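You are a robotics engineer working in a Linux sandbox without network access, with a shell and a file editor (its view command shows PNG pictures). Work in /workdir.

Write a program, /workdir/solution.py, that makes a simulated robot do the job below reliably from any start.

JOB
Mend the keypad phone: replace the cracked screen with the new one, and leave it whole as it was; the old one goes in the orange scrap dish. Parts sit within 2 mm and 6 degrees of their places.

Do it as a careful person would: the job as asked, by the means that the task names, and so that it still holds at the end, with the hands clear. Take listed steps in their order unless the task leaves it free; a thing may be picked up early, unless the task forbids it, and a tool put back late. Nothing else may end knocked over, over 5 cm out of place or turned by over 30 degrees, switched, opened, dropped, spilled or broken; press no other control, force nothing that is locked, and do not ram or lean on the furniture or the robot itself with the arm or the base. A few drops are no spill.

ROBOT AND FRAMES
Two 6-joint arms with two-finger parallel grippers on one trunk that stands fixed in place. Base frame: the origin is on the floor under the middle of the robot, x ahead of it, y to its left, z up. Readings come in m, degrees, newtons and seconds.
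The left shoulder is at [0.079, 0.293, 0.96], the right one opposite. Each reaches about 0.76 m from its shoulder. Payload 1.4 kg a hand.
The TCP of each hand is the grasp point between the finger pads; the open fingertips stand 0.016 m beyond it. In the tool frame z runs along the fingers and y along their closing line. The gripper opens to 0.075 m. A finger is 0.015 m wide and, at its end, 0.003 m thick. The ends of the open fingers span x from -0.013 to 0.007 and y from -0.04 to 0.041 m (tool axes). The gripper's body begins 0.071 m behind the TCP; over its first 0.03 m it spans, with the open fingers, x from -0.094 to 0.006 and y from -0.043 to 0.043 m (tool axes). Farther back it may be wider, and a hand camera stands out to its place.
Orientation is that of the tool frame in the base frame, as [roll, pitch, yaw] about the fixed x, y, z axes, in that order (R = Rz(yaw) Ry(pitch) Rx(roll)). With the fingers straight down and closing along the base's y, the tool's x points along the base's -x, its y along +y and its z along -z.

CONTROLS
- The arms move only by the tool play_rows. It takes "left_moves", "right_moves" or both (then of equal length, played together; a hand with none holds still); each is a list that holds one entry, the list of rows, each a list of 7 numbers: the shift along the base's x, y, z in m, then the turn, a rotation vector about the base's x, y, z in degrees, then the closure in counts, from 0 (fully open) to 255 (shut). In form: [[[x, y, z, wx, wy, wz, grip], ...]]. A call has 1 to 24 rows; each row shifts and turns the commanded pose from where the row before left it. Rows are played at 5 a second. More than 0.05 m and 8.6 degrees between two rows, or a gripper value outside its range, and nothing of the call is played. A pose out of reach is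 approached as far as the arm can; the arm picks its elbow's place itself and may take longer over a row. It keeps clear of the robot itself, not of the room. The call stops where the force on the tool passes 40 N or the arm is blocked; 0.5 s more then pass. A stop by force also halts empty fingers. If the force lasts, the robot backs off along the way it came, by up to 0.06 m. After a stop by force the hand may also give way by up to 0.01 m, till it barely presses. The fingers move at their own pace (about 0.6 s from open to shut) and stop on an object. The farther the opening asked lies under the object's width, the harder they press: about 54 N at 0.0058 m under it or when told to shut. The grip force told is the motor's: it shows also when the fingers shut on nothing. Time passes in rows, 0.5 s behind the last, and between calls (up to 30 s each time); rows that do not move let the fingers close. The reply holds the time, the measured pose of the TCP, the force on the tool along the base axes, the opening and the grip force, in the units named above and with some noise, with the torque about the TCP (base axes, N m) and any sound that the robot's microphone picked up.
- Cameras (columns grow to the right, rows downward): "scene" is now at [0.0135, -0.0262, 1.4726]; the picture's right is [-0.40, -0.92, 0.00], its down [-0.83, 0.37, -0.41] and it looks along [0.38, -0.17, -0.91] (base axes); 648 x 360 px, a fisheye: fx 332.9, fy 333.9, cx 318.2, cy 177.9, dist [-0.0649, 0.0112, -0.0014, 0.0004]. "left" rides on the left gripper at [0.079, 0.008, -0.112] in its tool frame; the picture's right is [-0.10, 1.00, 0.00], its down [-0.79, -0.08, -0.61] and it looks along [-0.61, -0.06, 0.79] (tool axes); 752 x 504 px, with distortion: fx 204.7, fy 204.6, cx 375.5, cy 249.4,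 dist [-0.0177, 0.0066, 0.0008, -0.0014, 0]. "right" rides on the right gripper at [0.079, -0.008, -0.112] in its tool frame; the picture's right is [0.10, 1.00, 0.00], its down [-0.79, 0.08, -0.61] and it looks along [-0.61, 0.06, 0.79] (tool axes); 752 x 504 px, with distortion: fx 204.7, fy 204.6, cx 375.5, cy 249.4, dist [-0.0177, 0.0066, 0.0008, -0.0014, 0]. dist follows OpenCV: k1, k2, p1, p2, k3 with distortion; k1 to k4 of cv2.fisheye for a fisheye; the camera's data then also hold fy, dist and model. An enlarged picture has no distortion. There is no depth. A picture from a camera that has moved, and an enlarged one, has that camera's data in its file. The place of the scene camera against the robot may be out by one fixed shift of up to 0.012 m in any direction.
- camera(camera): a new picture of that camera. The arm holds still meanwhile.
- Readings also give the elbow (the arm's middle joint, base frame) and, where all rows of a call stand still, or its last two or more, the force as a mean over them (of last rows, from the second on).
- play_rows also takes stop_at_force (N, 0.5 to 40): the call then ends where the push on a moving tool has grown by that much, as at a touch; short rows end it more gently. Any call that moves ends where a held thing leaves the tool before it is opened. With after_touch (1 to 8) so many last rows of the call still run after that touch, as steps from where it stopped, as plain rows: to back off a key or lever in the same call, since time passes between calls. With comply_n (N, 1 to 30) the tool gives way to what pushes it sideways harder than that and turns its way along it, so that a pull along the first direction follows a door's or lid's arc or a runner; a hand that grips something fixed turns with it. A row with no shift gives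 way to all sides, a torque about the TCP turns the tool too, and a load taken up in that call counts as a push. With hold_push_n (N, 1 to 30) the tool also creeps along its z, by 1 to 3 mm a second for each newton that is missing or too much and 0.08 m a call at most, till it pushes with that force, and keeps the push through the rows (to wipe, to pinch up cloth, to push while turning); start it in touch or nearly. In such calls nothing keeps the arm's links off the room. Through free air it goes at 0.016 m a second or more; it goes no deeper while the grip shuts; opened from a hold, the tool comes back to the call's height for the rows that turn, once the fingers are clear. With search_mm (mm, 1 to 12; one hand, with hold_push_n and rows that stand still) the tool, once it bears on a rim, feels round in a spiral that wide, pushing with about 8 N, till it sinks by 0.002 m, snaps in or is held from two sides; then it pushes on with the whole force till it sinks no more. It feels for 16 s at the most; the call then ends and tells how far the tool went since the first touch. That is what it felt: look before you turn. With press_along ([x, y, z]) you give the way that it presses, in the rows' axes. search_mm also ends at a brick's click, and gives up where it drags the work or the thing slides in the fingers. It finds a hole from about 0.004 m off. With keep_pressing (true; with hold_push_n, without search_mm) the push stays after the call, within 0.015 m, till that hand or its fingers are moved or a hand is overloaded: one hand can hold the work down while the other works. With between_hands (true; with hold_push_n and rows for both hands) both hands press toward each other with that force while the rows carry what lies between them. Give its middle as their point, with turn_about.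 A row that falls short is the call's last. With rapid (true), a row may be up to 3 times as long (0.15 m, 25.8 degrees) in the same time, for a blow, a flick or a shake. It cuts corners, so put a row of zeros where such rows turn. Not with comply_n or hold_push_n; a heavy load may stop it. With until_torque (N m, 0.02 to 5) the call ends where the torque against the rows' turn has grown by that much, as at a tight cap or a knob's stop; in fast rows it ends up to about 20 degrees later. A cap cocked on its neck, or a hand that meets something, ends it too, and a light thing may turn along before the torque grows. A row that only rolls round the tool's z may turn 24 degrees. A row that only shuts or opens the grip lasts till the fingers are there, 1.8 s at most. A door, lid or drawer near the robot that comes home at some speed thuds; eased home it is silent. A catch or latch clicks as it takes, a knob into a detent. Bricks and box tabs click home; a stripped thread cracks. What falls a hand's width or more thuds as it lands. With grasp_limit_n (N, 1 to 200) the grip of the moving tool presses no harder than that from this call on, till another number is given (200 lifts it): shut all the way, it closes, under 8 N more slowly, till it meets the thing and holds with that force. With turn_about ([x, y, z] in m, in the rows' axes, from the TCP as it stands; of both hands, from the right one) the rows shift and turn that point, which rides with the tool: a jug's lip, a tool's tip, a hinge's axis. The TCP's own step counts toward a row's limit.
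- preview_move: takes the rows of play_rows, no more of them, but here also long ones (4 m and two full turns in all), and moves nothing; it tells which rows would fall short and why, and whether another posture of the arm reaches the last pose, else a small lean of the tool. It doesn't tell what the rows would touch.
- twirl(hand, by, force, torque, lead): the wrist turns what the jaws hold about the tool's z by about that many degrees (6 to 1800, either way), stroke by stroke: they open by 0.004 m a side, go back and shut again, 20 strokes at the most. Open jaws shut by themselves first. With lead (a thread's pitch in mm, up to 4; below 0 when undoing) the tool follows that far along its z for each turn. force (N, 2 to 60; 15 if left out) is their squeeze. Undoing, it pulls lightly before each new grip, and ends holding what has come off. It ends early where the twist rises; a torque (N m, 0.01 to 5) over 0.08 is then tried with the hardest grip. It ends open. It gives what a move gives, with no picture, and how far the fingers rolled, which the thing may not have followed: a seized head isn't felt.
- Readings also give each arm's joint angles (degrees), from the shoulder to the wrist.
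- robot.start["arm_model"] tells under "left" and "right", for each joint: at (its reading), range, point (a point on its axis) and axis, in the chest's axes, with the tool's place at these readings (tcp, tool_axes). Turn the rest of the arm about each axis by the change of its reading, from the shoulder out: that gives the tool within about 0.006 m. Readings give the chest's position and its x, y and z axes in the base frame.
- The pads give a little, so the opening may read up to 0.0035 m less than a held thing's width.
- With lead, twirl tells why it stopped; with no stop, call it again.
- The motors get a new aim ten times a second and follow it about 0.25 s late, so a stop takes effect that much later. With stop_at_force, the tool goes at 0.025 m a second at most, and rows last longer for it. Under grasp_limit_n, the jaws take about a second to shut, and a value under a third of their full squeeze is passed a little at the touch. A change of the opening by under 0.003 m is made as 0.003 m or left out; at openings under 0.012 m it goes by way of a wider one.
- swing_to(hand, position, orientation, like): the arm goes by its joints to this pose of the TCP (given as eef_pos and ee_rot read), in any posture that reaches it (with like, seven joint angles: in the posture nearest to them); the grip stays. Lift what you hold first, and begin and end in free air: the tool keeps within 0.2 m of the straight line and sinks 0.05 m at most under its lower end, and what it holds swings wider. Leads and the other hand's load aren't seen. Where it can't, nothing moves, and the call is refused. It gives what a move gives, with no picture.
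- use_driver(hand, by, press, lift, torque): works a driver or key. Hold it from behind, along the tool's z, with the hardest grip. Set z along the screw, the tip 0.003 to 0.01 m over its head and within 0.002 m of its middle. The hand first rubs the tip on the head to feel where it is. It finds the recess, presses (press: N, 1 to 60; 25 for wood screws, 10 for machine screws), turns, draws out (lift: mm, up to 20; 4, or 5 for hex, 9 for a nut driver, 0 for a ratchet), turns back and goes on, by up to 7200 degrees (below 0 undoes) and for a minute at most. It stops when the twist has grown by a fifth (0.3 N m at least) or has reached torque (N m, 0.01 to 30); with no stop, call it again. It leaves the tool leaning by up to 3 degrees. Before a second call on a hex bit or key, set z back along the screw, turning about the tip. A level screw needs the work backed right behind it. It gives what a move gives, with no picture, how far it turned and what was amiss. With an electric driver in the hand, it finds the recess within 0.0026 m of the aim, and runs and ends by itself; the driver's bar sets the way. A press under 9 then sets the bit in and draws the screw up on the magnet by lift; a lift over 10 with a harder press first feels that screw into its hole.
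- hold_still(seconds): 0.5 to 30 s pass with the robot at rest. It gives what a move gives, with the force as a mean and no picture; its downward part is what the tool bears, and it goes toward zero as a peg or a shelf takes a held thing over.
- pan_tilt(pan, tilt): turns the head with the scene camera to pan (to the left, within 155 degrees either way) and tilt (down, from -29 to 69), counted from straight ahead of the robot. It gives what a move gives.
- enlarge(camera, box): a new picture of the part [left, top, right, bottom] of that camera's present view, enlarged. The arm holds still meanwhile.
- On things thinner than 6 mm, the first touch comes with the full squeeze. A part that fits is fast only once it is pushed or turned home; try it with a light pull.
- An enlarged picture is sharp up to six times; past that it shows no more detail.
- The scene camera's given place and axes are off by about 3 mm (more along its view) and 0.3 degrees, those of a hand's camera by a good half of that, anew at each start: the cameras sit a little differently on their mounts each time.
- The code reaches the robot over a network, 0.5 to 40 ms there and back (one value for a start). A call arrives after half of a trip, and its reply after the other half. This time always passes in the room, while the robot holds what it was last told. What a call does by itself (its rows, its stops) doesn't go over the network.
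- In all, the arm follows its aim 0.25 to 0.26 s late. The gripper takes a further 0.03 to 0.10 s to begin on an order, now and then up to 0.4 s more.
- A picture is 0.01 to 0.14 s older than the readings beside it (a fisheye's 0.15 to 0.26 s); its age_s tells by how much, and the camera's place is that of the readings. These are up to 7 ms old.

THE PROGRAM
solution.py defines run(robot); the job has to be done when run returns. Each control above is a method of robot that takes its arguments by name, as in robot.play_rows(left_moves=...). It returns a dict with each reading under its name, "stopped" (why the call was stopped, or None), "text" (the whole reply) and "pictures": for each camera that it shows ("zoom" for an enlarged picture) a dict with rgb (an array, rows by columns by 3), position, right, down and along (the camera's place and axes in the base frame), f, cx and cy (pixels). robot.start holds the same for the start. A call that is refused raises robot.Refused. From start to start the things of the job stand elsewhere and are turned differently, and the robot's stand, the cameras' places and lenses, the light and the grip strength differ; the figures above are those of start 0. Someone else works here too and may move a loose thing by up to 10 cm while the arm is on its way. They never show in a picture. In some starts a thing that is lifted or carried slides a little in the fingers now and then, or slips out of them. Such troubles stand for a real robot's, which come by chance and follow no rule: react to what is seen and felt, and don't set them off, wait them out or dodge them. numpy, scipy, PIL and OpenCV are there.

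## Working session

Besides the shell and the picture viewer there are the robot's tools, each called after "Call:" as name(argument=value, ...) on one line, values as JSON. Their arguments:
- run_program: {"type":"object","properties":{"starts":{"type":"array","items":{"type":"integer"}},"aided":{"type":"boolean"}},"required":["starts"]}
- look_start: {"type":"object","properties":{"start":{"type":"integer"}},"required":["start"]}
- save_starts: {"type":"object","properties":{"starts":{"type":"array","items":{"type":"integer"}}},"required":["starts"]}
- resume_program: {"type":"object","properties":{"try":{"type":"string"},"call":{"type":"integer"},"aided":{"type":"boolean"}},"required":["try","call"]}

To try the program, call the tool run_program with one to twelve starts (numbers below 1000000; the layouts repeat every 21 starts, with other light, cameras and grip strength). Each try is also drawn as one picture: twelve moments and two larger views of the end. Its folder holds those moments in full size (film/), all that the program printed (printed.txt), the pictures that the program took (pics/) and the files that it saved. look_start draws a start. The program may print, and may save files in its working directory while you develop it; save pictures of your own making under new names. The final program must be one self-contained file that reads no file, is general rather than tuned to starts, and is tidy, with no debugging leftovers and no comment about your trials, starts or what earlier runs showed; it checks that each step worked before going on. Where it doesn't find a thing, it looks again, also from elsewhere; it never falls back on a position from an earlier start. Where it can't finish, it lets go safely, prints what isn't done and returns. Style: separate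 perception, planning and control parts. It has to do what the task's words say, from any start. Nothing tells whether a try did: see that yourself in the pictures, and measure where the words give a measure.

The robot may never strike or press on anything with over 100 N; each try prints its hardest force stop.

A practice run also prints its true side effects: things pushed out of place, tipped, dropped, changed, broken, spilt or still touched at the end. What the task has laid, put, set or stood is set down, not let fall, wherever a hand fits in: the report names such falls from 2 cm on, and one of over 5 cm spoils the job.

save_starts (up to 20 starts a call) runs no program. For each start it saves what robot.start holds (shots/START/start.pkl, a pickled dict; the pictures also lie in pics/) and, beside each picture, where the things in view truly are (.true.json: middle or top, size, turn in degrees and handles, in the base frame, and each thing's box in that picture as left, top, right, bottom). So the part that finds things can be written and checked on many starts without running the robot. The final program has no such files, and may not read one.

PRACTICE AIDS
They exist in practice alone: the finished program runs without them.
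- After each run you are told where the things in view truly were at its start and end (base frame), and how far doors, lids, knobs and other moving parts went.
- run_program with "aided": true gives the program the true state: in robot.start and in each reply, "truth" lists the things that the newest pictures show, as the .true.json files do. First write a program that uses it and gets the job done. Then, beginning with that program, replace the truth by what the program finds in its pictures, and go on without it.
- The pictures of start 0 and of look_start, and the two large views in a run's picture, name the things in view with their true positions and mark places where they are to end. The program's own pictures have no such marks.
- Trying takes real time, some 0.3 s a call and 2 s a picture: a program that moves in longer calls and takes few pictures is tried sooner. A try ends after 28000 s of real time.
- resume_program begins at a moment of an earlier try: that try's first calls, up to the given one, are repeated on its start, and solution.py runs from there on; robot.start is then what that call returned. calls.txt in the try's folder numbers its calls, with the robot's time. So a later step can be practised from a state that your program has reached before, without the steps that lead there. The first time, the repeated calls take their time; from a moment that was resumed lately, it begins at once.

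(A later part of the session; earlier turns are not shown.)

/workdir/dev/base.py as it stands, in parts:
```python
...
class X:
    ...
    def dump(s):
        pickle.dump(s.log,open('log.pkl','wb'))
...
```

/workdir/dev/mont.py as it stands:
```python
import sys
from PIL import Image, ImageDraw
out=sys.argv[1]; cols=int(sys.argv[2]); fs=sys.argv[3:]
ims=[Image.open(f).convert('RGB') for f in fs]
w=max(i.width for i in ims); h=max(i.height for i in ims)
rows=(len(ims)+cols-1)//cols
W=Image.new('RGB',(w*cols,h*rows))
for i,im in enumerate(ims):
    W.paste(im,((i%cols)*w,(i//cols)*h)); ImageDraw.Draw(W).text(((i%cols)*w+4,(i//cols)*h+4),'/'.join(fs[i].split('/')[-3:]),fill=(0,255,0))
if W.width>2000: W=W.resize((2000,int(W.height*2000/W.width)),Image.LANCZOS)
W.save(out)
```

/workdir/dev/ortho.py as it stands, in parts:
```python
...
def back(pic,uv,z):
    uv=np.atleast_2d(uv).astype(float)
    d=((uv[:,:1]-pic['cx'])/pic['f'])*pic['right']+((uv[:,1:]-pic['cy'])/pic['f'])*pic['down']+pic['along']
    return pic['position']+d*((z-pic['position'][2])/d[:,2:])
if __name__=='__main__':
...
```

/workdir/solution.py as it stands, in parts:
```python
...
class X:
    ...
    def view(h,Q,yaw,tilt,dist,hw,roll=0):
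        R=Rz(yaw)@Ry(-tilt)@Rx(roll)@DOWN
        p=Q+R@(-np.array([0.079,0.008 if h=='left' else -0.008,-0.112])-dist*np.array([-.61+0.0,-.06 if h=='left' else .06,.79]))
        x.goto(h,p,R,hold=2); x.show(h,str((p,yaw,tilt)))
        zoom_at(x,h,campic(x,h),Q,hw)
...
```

View /tmp/a.png

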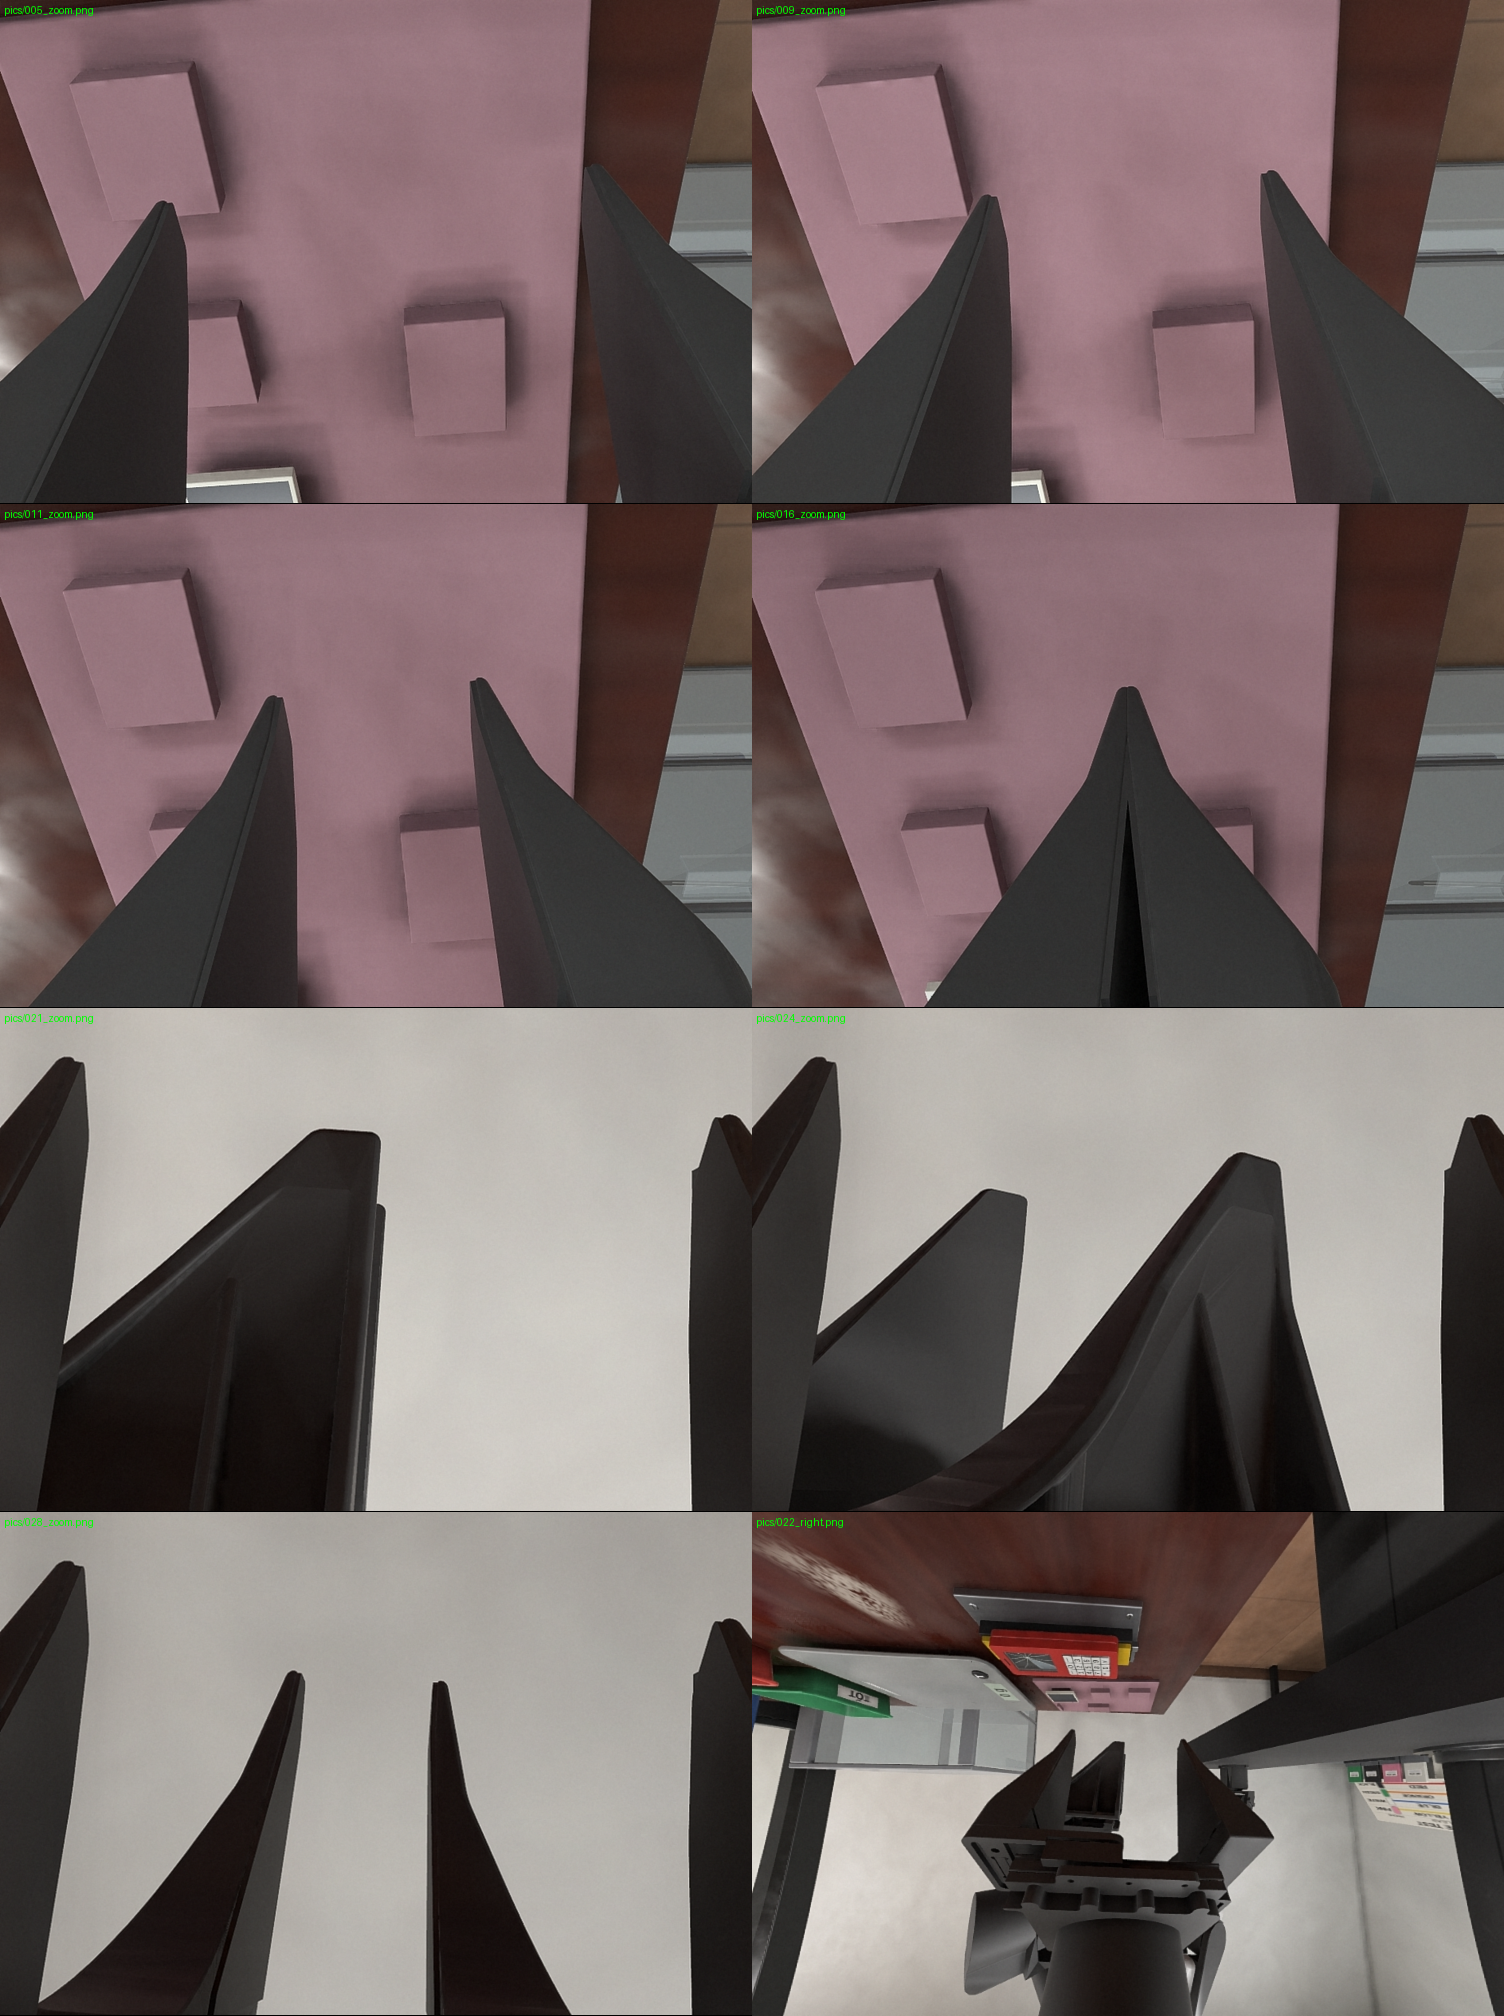

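```bash
cd /workdir; cat > dev/vis.py <<'EOF'
import numpy as np, cv2, json
from scipy.spatial.transform import Rotation as Rot
from scipy.optimize import least_squares
np.set_printoptions(precision=2, suppress=True, linewidth=200)
def pose(R=np.eye(3),p=(0,0,0)):
    T=np.eye(4); T[:3,:3]=R; T[:3,3]=p; return T
def flat(x,y,z,yaw=0): return pose(Rot.from_euler('z',yaw,degrees=True).as_matrix(),(x,y,z))
def inv(T): return pose(T[:3,:3].T,-T[:3,:3].T@T[:3,3])
def app(T,P): return np.asarray(P)@T[:3,:3].T+T[:3,3]
def twist(v): return pose(Rot.from_rotvec(v[3:],degrees=True).as_matrix(),v[:3])
def log(T): return np.r_[T[:3,3],Rot.from_matrix(T[:3,:3]).as_rotvec(degrees=True)]
def loadpic(path):
    p=json.load(open(path.replace('.png','.json')))
    p={k:(np.array(v) if isinstance(v,list) else v) for k,v in p.items()}
    p['rgb']=cv2.imread(path)[:,:,::-1].copy(); return p
class View:
    def __init__(s,pic):
        s.rgb=pic['rgb']; s.f=pic['f']; s.c=np.array([pic['cx'],pic['cy']])
        s.T=pose(Rot.from_matrix(np.stack([pic['right'],pic['down'],pic['along']],1)).as_matrix(),np.array(pic['position'])*1000)
        s.lab=cv2.GaussianBlur(cv2.cvtColor(s.rgb.astype(np.float32)/255,cv2.COLOR_RGB2Lab),(0,0),0.8)
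        s.h,s.w=s.rgb.shape[:2]; s.mask=np.zeros((s.h,s.w),np.uint8)
    def px(s,P): return s.f*P[...,:2]/P[...,2:]+s.c
    def hide_fingers(s,tool,opening):
        Tc=inv(s.T)@tool
        for sg in (1,-1):
            secs=[(17.5,-7,8.5,4),(-6,-28,8.5,9),(-40,-55,8.5,25),(-70,-60,8.5,45)]
            for a,b in zip(secs,secs[1:]):
                P=[(x,sg*(opening/2+y),z) for z,x0,x1,t in (a,b) for x in (x0,x1) for y in (-1.5,t)]
                cv2.fillConvexPoly(s.mask,cv2.convexHull(np.round(s.px(app(Tc,P))).astype(np.int32)),1)
RED=(0,1,0.3); LIGHT=(1,0,0); YELLOW=(0.3,0,1); ANY=(0,0,0)
def neg(h): return tuple(-v for v in h)
def rect(x0,x1,y0,y1,z,hint=ANY,trim=1.0,sides='nflr'):
    E={'r':((x0+trim,y0,z),(x1-trim,y0,z),(0,1,0)),'l':((x0+trim,y1,z),(x1-trim,y1,z),(0,-1,0)),
       'n':((x0,y0+trim,z),(x0,y1-trim,z),(1,0,0)),'f':((x1,y0+trim,z),(x1,y1-trim,z),(-1,0,0))}
    return [np.r_[E[k][0],E[k][1],E[k][2],hint] for k in sides]
def blocked(eye,P,boxes,shrink=0.35):
    if len(boxes)==0: return np.zeros(len(P),bool)
    B=np.array(boxes,float); lo=B[:,0::2]+shrink; hi=B[:,1::2]-shrink
    d=(eye-P); d=d/np.linalg.norm(d,axis=1)[:,None]; d[np.abs(d)<1e-9]=1e-9
    a=(lo[None]-P[:,None])/d[:,None]; b=(hi[None]-P[:,None])/d[:,None]
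    t0=np.minimum(a,b).max(2); t1=np.maximum(a,b).min(2)
    return (t1>np.maximum(t0,0)).any(1)
def samples(view,T,edges,boxes,others=(),gap=9):
    """edge index, parameter t of visible samples. T: model in camera."""
    E=np.array(edges); L=np.linalg.norm(view.px(app(T,E[:,:3]))-view.px(app(T,E[:,3:6])),axis=1)
    n=np.clip((L/gap).astype(int),1,60); idx=np.repeat(np.arange(len(E)),n); t=np.concatenate([(np.arange(k)+.5)/k for k in n])
    P=E[idx,:3]+t[:,None]*(E[idx,3:6]-E[idx,:3]); C=app(T,P); uv=view.px(C)
    ok=(uv>6).all(1)&(uv[:,0]<view.w-7)&(uv[:,1]<view.h-7)&(C[:,2]>20)
    ok[ok]=view.mask[uv[ok,1].astype(int),uv[ok,0].astype(int)]==0
    ok&=~blocked(inv(T)[:3,3],P,boxes)
    for To,bx in others: ok&=~blocked(inv(To)[:3,3],app(inv(To),C),bx,-0.5)
    return idx[ok],t[ok]
def measure(view,T,edges,idx,t,reach):
    E=np.array(edges)[idx]; P=E[:,:3]+t[:,None]*(E[:,3:6]-E[:,:3])
    uv=view.px(app(T,P)); d=(E[:,3:6]-E[:,:3]); d/=np.linalg.norm(d,axis=1)[:,None]
    tg=view.px(app(T,P+.1*d))-uv; tg/=np.linalg.norm(tg,axis=1)[:,None]
    n=np.stack([-tg[:,1],tg[:,0]],1); n*=np.sign(((view.px(app(T,P+.1*E[:,6:9]))-uv)*n).sum(1))[:,None]
    s=np.arange(-reach-2,reach+2.01,.5); prof=0
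    for k in (-3,-1.5,0,1.5,3):
        G=(uv[:,None]+s[None,:,None]*n[:,None]+k*tg[:,None]).astype(np.float32)
        prof=prof+cv2.remap(view.lab,G[...,0],G[...,1],cv2.INTER_LINEAR,borderMode=cv2.BORDER_REPLICATE)/5
    g=prof[:,2:]-prof[:,:-2]; s=s[1:-1]
    h=E[:,9:12]; hn=np.linalg.norm(h,axis=1)[:,None]
    sc=np.where(hn>0,np.maximum(0,(g*h[:,None]).sum(2)/np.maximum(hn,1e-6)),np.linalg.norm(g,axis=2))
    a,b,c=sc[:,:-2],sc[:,1:-1],sc[:,2:]
    peak=(b>=a)&(b>c)&(b>1.0)
    off=s[1:-1]+.25*(a-c)/np.minimum(a-2*b+c,-1e-6)
    return P,uv,n,np.where(peak,off,0),np.where(peak,b,0)
def pick(off,st,r,sig):
    w=st*np.exp(-.5*((off-r[:,None])/sig)**2); k=w.argmax(1); i=np.arange(len(k))
    return off[i,k],np.minimum(st[i,k]/4,1)*(w[i,k]>0)
def fit(view,T,edges,boxes,others=(),reaches=(20,12,7,4,3)):
    for reach in reaches:
        idx,t=samples(view,T,edges,boxes,others)
        P,uv,n,off,st=measure(view,T,edges,idx,t,reach)
        for it in range(6):
            r=((view.px(app(T,P))-uv)*n).sum(1)
            o,w=pick(off,st,r,reach/1.5); e=o-r
            w=w/(1+(e/(reach/5))**2)
            J=np.stack([((view.px(app(T@twist(np.eye(6)[k]*.01),P))-uv)*n).sum(1)-r for k in range(6)],1)/.01
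            T=T@twist(np.linalg.solve(J.T@(J*w[:,None])+np.eye(6)*.5,J.T@(w*e)))
    return T,np.mean((np.abs(e)<1.2)&(w>0)),len(e)
def search(view,T,edges,boxes,others=(),span=60,turns=(-6,-3,0,3,6),scales=(.95,1,1.05)):
    k=3
    small=cv2.GaussianBlur(cv2.resize(view.lab,None,fx=1/k,fy=1/k,interpolation=cv2.INTER_AREA),(0,0),1.0)
    gx=cv2.Sobel(small,-1,1,0,scale=1/8); gy=cv2.Sobel(small,-1,0,1,scale=1/8)
    m=cv2.resize(view.mask,small.shape[1::-1],interpolation=cv2.INTER_NEAREST)>0; gx[m]=0; gy[m]=0
    R=span//k; pad=R+60
    gx,gy=[np.pad(g,((pad,pad),(pad,pad),(0,0))) for g in (gx,gy)]
    idx,t=samples(view,T,edges,boxes,others,gap=16)
    P,uv,n,_,_=measure(view,T,edges,idx,t,1); H=np.array(edges)[idx,9:12]
    mid=app(T,P.mean(0)); best=(-1,)
    maps=[]
    for ni,h in zip(n,H): maps.append((ni,h))
    res=[]
    for a in turns:
        for sc in scales:
            T2=pose(p=mid*sc)@pose(Rot.from_rotvec(mid/np.linalg.norm(mid)*a,degrees=True).as_matrix())@pose(p=-mid)@T
            q=np.round((view.px(app(T2,P))+.5)/k-.5).astype(int)+pad; tot=0
            for (u,v),ni,h in zip(q,n,H):
                sl=(slice(v-R,v+R+1),slice(u-R,u+R+1)); g=gx[sl]*ni[0]+gy[sl]*ni[1]
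                val=np.maximum(g@h/np.linalg.norm(h),0) if h.any() else np.linalg.norm(g,axis=2)
                tot=tot+val/(val+2)
            j=np.unravel_index(tot.argmax(),tot.shape)
            if tot[j]>best[0]: best=(tot[j],T2,(np.array(j[::-1])-R)*k)
    _,T2,d=best
    a=mid/np.linalg.norm(mid); b=np.r_[(view.px(mid)+d-view.c)/view.f,1]; b/=np.linalg.norm(b)
    return pose(Rot.from_rotvec(np.cross(a,b)).as_matrix())@T2
def draw(view,items,scale=2):
    im=cv2.resize(view.rgb,None,fx=scale,fy=scale,interpolation=cv2.INTER_CUBIC)
    cs,_=cv2.findContours(cv2.resize(view.mask,None,fx=scale,fy=scale),cv2.RETR_LIST,cv2.CHAIN_APPROX_SIMPLE); cv2.drawContours(im,cs,-1,(255,255,0),1)
    for T,edges,boxes,others in items:
        idx,t=samples(view,T,edges,boxes,others,gap=5); E=np.array(edges)[idx]
        for u,v in (view.px(app(T,E[:,:3]+t[:,None]*(E[:,3:6]-E[:,:3])))+.5)*scale-.5:
            cv2.circle(im,(int(u*16),int(v*16)),16,(0,255,255),-1,cv2.LINE_AA,4)
    return im
def tool_of(view,hand='left'):
    sg=1 if hand=='left' else -1
    Rm=Rot.from_matrix(np.array([[-.1*sg,.995,0],[-.79,-.079*sg,-.608],[-.605,-.061*sg,.794]]).T).as_matrix()
    return view.T@inv(pose(Rm,(79,8*sg,-112)))
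EOF
cat > dev/t2.py <<'EOF'
import sys; sys.path.insert(0,'/workdir/dev')
from vis import *
import pickle,glob
from PIL import Image
def phone(p):
    g=lambda k:p[k]
    e=rect(-g('cl'),g('cl'),-g('cw'),g('cw'),g('ct'),ANY,4)
    e+=rect(-g('sl'),g('sl'),-g('sw'),g('sw'),g('sb'),RED,4)
    e+=rect(g('w0'),g('w1'),-g('ww'),g('ww'),g('ct'),neg(RED))
    e+=rect(g('k0'),g('k1'),-g('kw'),g('kw'),g('ct'),neg(RED))
    e+=rect(g('p0'),g('p1'),-g('pw'),g('pw'),g('pt'),ANY,2)
    e+=rect(g('j0'),-56,-g('jw'),g('jw'),g('jt'),ANY,1.5,'nlr')
    e+=rect(56,g('j1'),-g('jw'),g('jw'),g('jt'),ANY,1.5,'flr')
    b=[(-56,56,-24,24,30.3,g('ct')),(-g('sl'),g('sl'),-g('sw'),g('sw'),g('sb'),30.3),(g('p0'),g('p1'),-g('pw'),g('pw'),0,g('pt')),(g('j0'),g('j1'),-g('jw'),g('jw'),22,g('jt')),(-71,71,-16,16,0,23)]
    return e,b
p0=dict(cl=55.9,cw=23.9,ct=38.5,sl=55.5,sw=23.5,sb=23.5,w0=6,w1=48,ww=16,k0=-48.5,k1=-5,kw=16.5,p0=-76,p1=76,pw=40,pt=5,j0=-68,j1=68,jw=14,jt=28)
if __name__=='__main__':
    L=pickle.load(open('runs/004_start2/log.pkl','rb'))
    data=[]
    for n,k,r in L:
        if n=='enlarge' and k['camera']!='scene':
            v=View(r['pictures']['zoom']); h=k['camera']
            if h=='left' and len(data)<4: data.append(None); continue
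            v.hide_fingers(tool_of(v,h),75)
            e,b=phone(p0); T0=inv(v.T)@flat(415,0,750)
            T=search(v,T0,e,b,span=90); T,q,nn=fit(v,T,e,b)
            true_tool=flat(415,0,750)@inv(T)@inv(v.T)@tool_of(v,h); rd=tool_of(v,h)
            print(h,q,nn,'dp',true_tool[:3,3]-rd[:3,3],'rot(base)',log(true_tool@inv(rd))[3:],'rot(tool)',log(inv(rd)@true_tool)[3:])
            data.append((v,T))
    data=[d for d in data if d]
    pickle.dump(data,open('/tmp/phone_views.pkl','wb'))
    for i,(v,T) in enumerate(data): Image.fromarray(draw(v,[(T,e,b,())],1)).save(f'/tmp/f{i}.png')
EOF
time python3 dev/t2.py; python3 dev/mont.py /tmp/a.png 3 /tmp/f[0-9].png
```

```text
left 0.8344155844155844 308 dp [ 3.05 10.61 -2.44] rot(base) [1.59 2.62 4.24] rot(tool) [-1.68  2.56 -4.24]
left 0.7736486486486487 296 dp [ 3.61 12.82 -7.16] rot(base) [1.08 3.06 3.69] rot(tool) [-2.21  3.11 -3.11]
left 0.5948275862068966 348 dp [-2.02 12.98  0.2 ] rot(base) [2.13 4.38 3.46] rot(tool) [ 0.86  4.6  -3.72]
left 0.5704697986577181 298 dp [ 0.26 16.94  2.72] rot(base) [2.59 3.71 4.02] rot(tool) [ 3.67  2.63 -4.03]
left 0.6210526315789474 285 dp [ 2.52 22.41  3.26] rot(base) [1.77 6.37 0.92] rot(tool) [ 5.12  1.75 -3.92]
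left 0.5139318885448917 323 dp [ 0.08 19.01  0.33] rot(base) [2.29 3.1  5.02] rot(tool) [ 2.78 -0.17 -5.68]
left 0.45645645645645644 333 dp [-1.22 13.2   0.03] rot(base) [1.71 3.02 4.52] rot(tool) [ 1.79  2.91 -4.56]
right 0.6123778501628665 307 dp [-0.35 -9.42  0.47] rot(base) [-0.43  2.78 -2.07] rot(tool) [-2.74  0.44  2.11]
right 0.5162337662337663 308 dp [  6.02 -17.69   6.82] rot(base) [0.95 3.8  2.55] rot(tool) [-4.58 -0.93  0.06]
right 0.7006172839506173 324 dp [ 0.46 -4.65 -6.71] rot(base) [ 1.69  2.42 -1.18] rot(tool) [-2.28  0.5   2.15]
real	0m6.738s
user	0m6.066s
sys	0m0.480s
```

View /tmp/a.png

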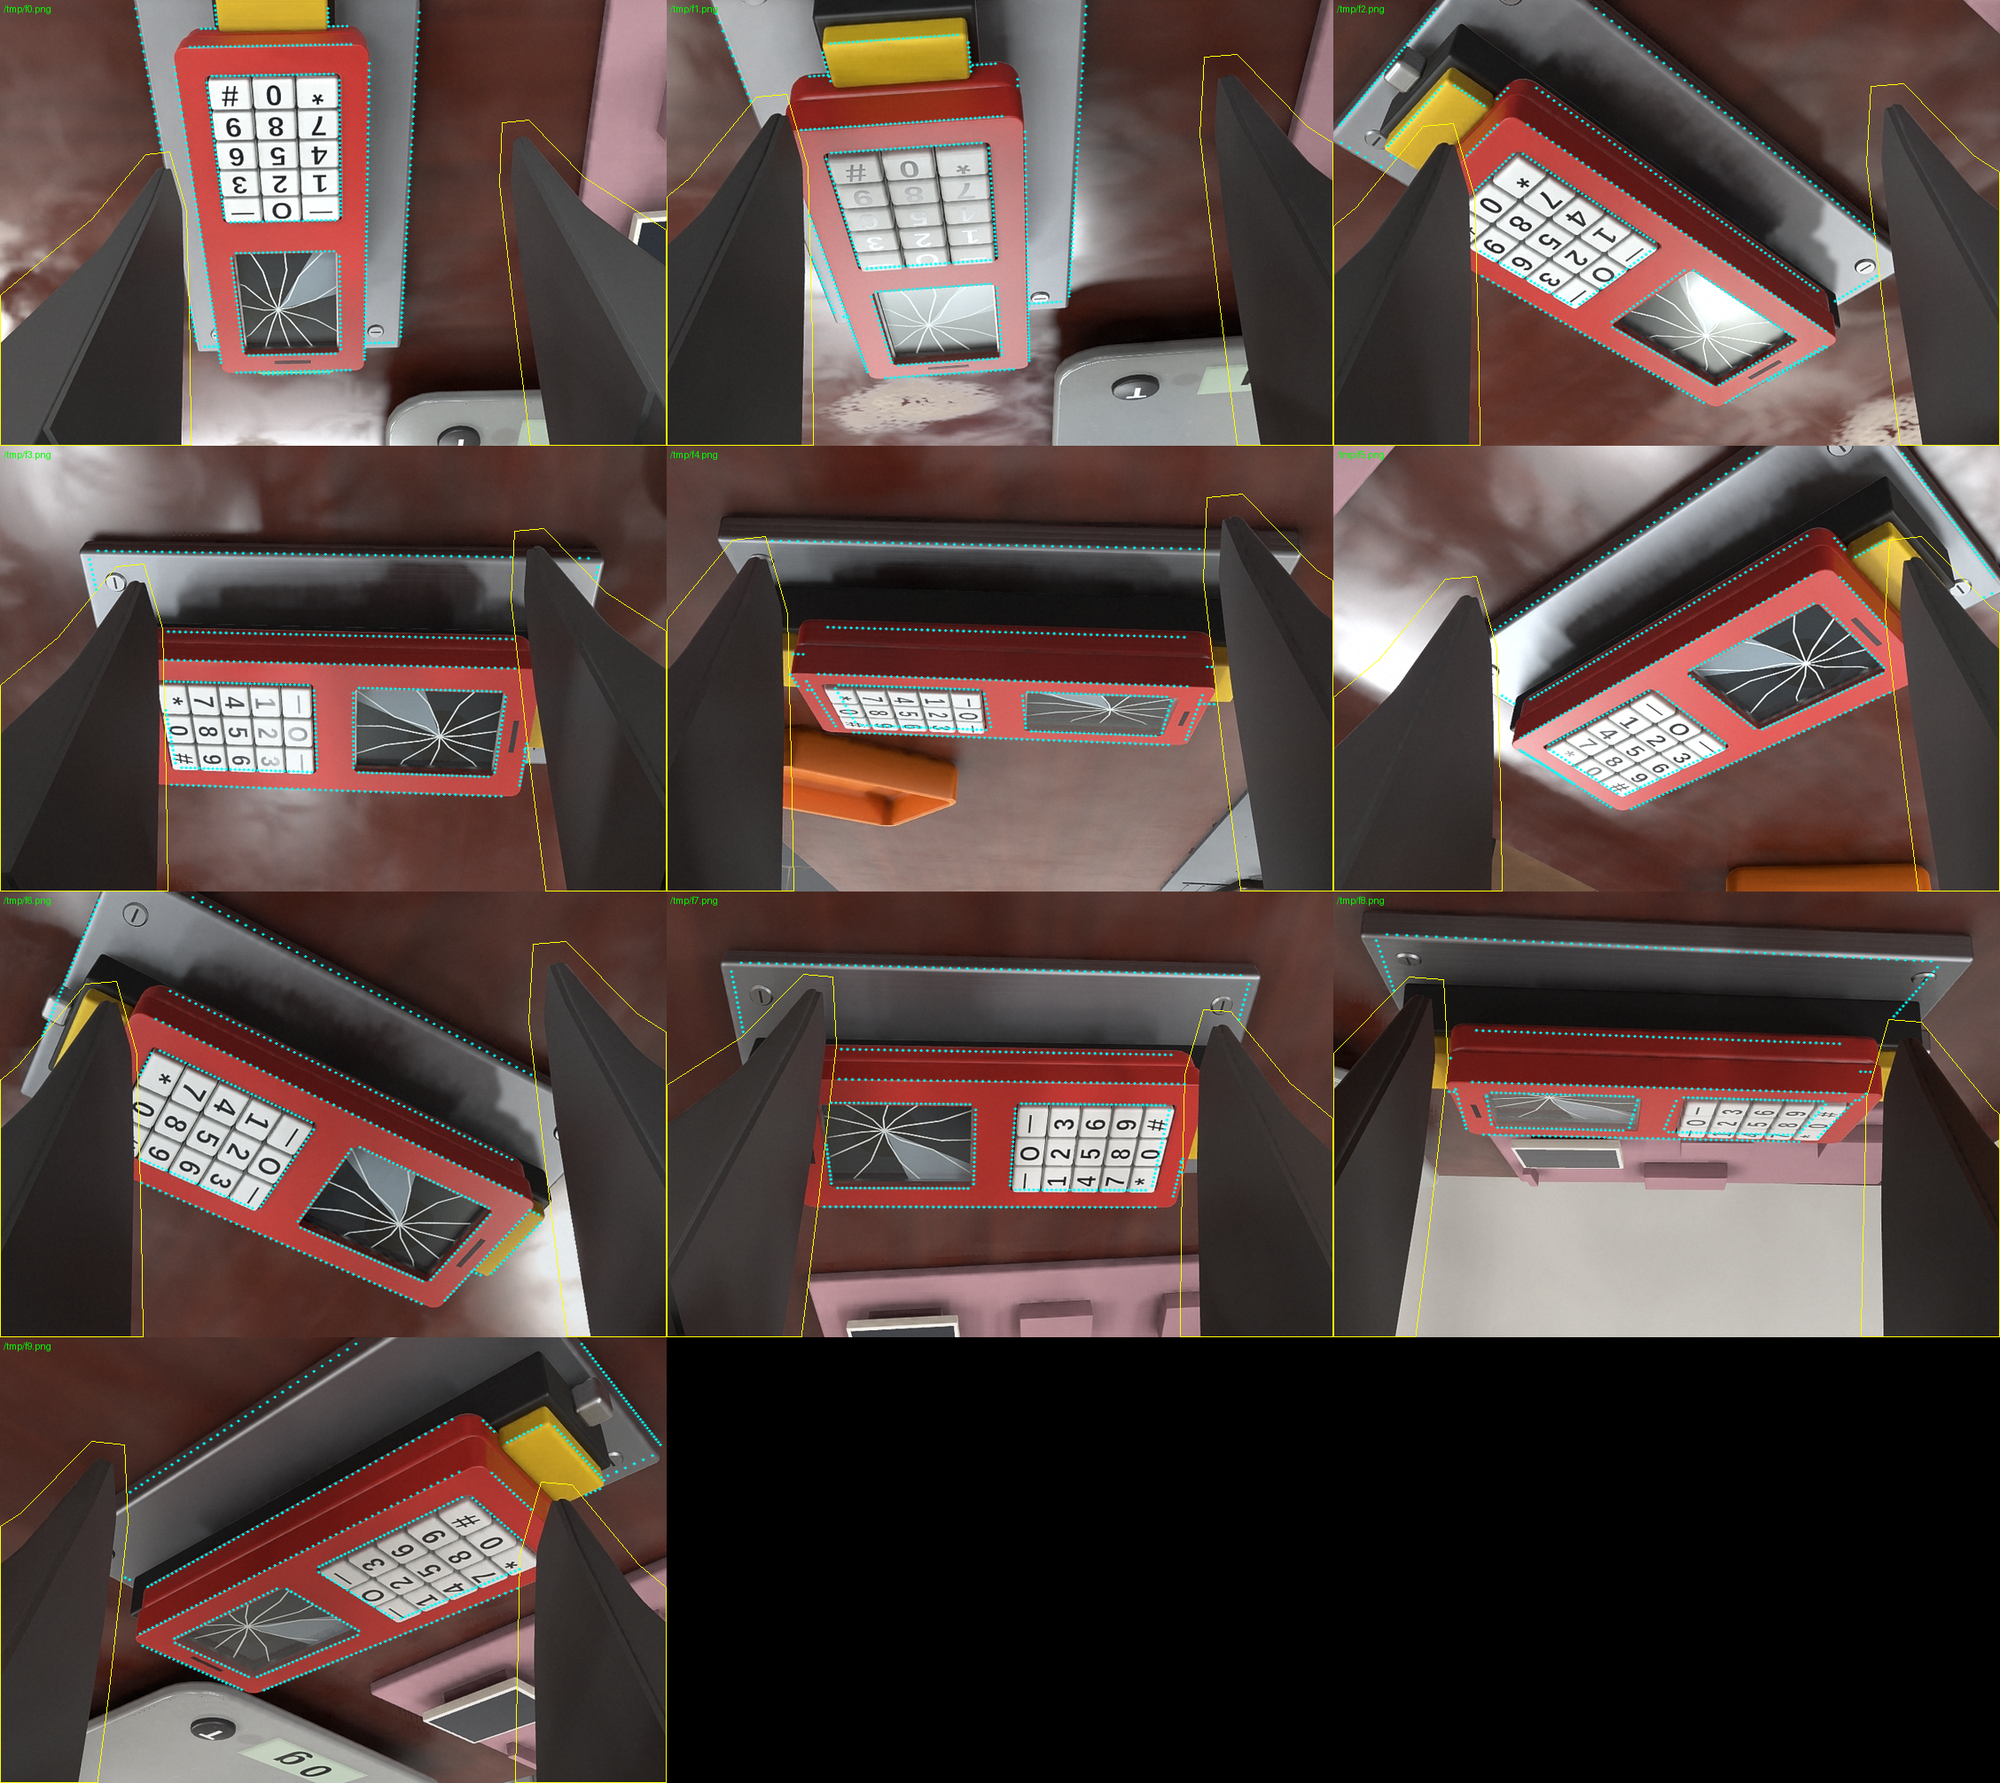

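```bash
cd /workdir; cat > dev/ba.py <<'EOF'
import sys; sys.path.insert(0,'/workdir/dev')
from vis import *
def ba(data,model,p,free,reaches=(14,10,7,5,4,3,3),prior=0.3,verbose=True):
    """data: list of [view,T,key]; model(p,key)->edges,boxes"""
    p=dict(p); m=len(free); N=len(data)
    for reach in reaches:
        M=[]
        for v,T,key in data:
            e,b=model(p,key); idx,t=samples(v,T,e,b); M.append((idx,t)+measure(v,T,e,idx,t,reach)[1:])
        for it in range(5):
            H=np.zeros((m+6*N,)*2); g=np.zeros(m+6*N); qs=[]
            cache={}
            for i,((v,T,key),(idx,t,uv,n,off,st)) in enumerate(zip(data,M)):
                if key not in cache: cache[key]=[np.array(model(p,key)[0])]+[np.array(model({**p,k:p[k]+.01},key)[0]) for k in free]
                Es=cache[key]
                def res(E,T):
                    E=E[idx]; return ((v.px(app(T,E[:,:3]+t[:,None]*(E[:,3:6]-E[:,:3])))-uv)*n).sum(1)
                r=res(Es[0],T); o,w=pick(off,st,r,reach/1.5); e=o-r; w=w/(1+(e/(reach/4))**2)
                J=np.stack([res(E,T)-r for E in Es[1:]]+[res(Es[0],T@twist(np.eye(6)[k]*.01))-r for k in range(6)],1)/.01
                ii=np.r_[np.arange(m),m+6*i+np.arange(6)]
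                H[np.ix_(ii,ii)]+=J.T@(J*w[:,None]); g[ii]+=J.T@(w*e); qs.append(np.mean((np.abs(e)<1.2)&(w>0)))
            d=np.linalg.solve(H+np.eye(len(g))*prior,g)
            for k,x in zip(free,d): p[k]+=x
            for i in range(N): data[i][1]=data[i][1]@twist(d[m+6*i:m+6*i+6])
    sd=np.sqrt(np.diag(np.linalg.inv(H+np.eye(len(g))*1e-3)))*.6
    if verbose: print(np.array(qs)); print(', '.join(f'{k}={p[k]:.2f}({s:.2f})' for k,s in zip(free,sd)))
    return p
EOF
cat > dev/t3.py <<'EOF'
from ba import *
from t2 import phone,p0
import pickle
from PIL import Image
data=[[v,T,0] for v,T in pickle.load(open('/tmp/phone_views.pkl','rb'))]
p={**p0,'sb':21,'p0':-78,'p1':78,'k0':-49.5}
free=[k for k in p if k not in('cl','ct')]
p=ba(data,lambda p,k:phone(p),p,free,reaches=(20,20,14,10,7,5,4,3,3))
for i,(v,T,_) in enumerate(data):
    e,b=phone(p); Image.fromarray(draw(v,[(T,e,b,())],1)).save(f'/tmp/f{i}.png')
    h='left' if i<7 else 'right'
    true_tool=flat(415,0,750)@inv(T)@inv(v.T)@tool_of(v,h); rd=tool_of(v,h)
    print(h,'dp',true_tool[:3,3]-rd[:3,3],'rot(base)',log(true_tool@inv(rd))[3:],'rot(tool)',log(inv(rd)@true_tool)[3:])
pickle.dump((data,p),open('/tmp/phone_ba.pkl','wb'))
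EOF
time python3 dev/t3.py; python3 dev/mont.py /tmp/a.png 2 /tmp/f[014589].png
```

```text
[0.98 0.87 0.92 0.94 0.94 0.87 0.92 0.95 0.87 0.87]
cw=24.02(0.02), sl=55.43(0.06), sw=23.28(0.03), sb=22.39(0.03), w0=6.52(0.03), w1=47.40(0.03), ww=15.55(0.02), k0=-48.49(0.03), k1=-4.73(0.03), kw=16.91(0.02), p0=-75.03(0.05), p1=75.92(0.05), pw=39.75(0.02), pt=7.83(0.03), j0=-67.58(18.97), j1=71.16(10.74), jw=13.83(18.74), jt=22.51(15.64)
left dp [ 2.9  10.89 -0.93] rot(base) [1.38 3.19 4.21] rot(tool) [-1.48  3.14 -4.22]
left dp [ 2.08 13.03 -5.66] rot(base) [0.9  3.39 3.72] rot(tool) [-2.05  3.43 -3.19]
left dp [-1.57 11.27 -5.34] rot(base) [0.41 3.51 3.84] rot(tool) [ 1.38  2.76 -4.21]
left dp [ 0.03 15.19 -3.57] rot(base) [0.64 3.52 4.1 ] rot(tool) [ 3.51  0.67 -4.11]
left dp [-3.54 10.14 -4.28] rot(base) [0.41 5.43 3.38] rot(tool) [ 3.09  0.38 -5.6 ]
left dp [ 0.33 17.8  -2.78] rot(base) [1.49 3.77 4.29] rot(tool) [ 2.93 -1.22 -4.98]
left dp [ 0.05 13.   -2.69] rot(base) [0.65 3.29 4.22] rot(tool) [ 2.56  2.13 -4.24]
right dp [-0.83 -7.42 -6.13] rot(base) [ 1.62  2.56 -2.18] rot(tool) [-2.54 -1.6   2.21]
right dp [-0.99 -5.01  0.24] rot(base) [ 2.08  2.44 -0.99] rot(tool) [-1.45 -2.09  2.19]
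right dp [ 0.33 -6.45 -5.28] rot(base) [ 1.55  2.73 -0.8 ] rot(tool) [-2.54  0.81  1.84]
real	0m4.920s
user	0m4.779s
sys	0m0.205s
```

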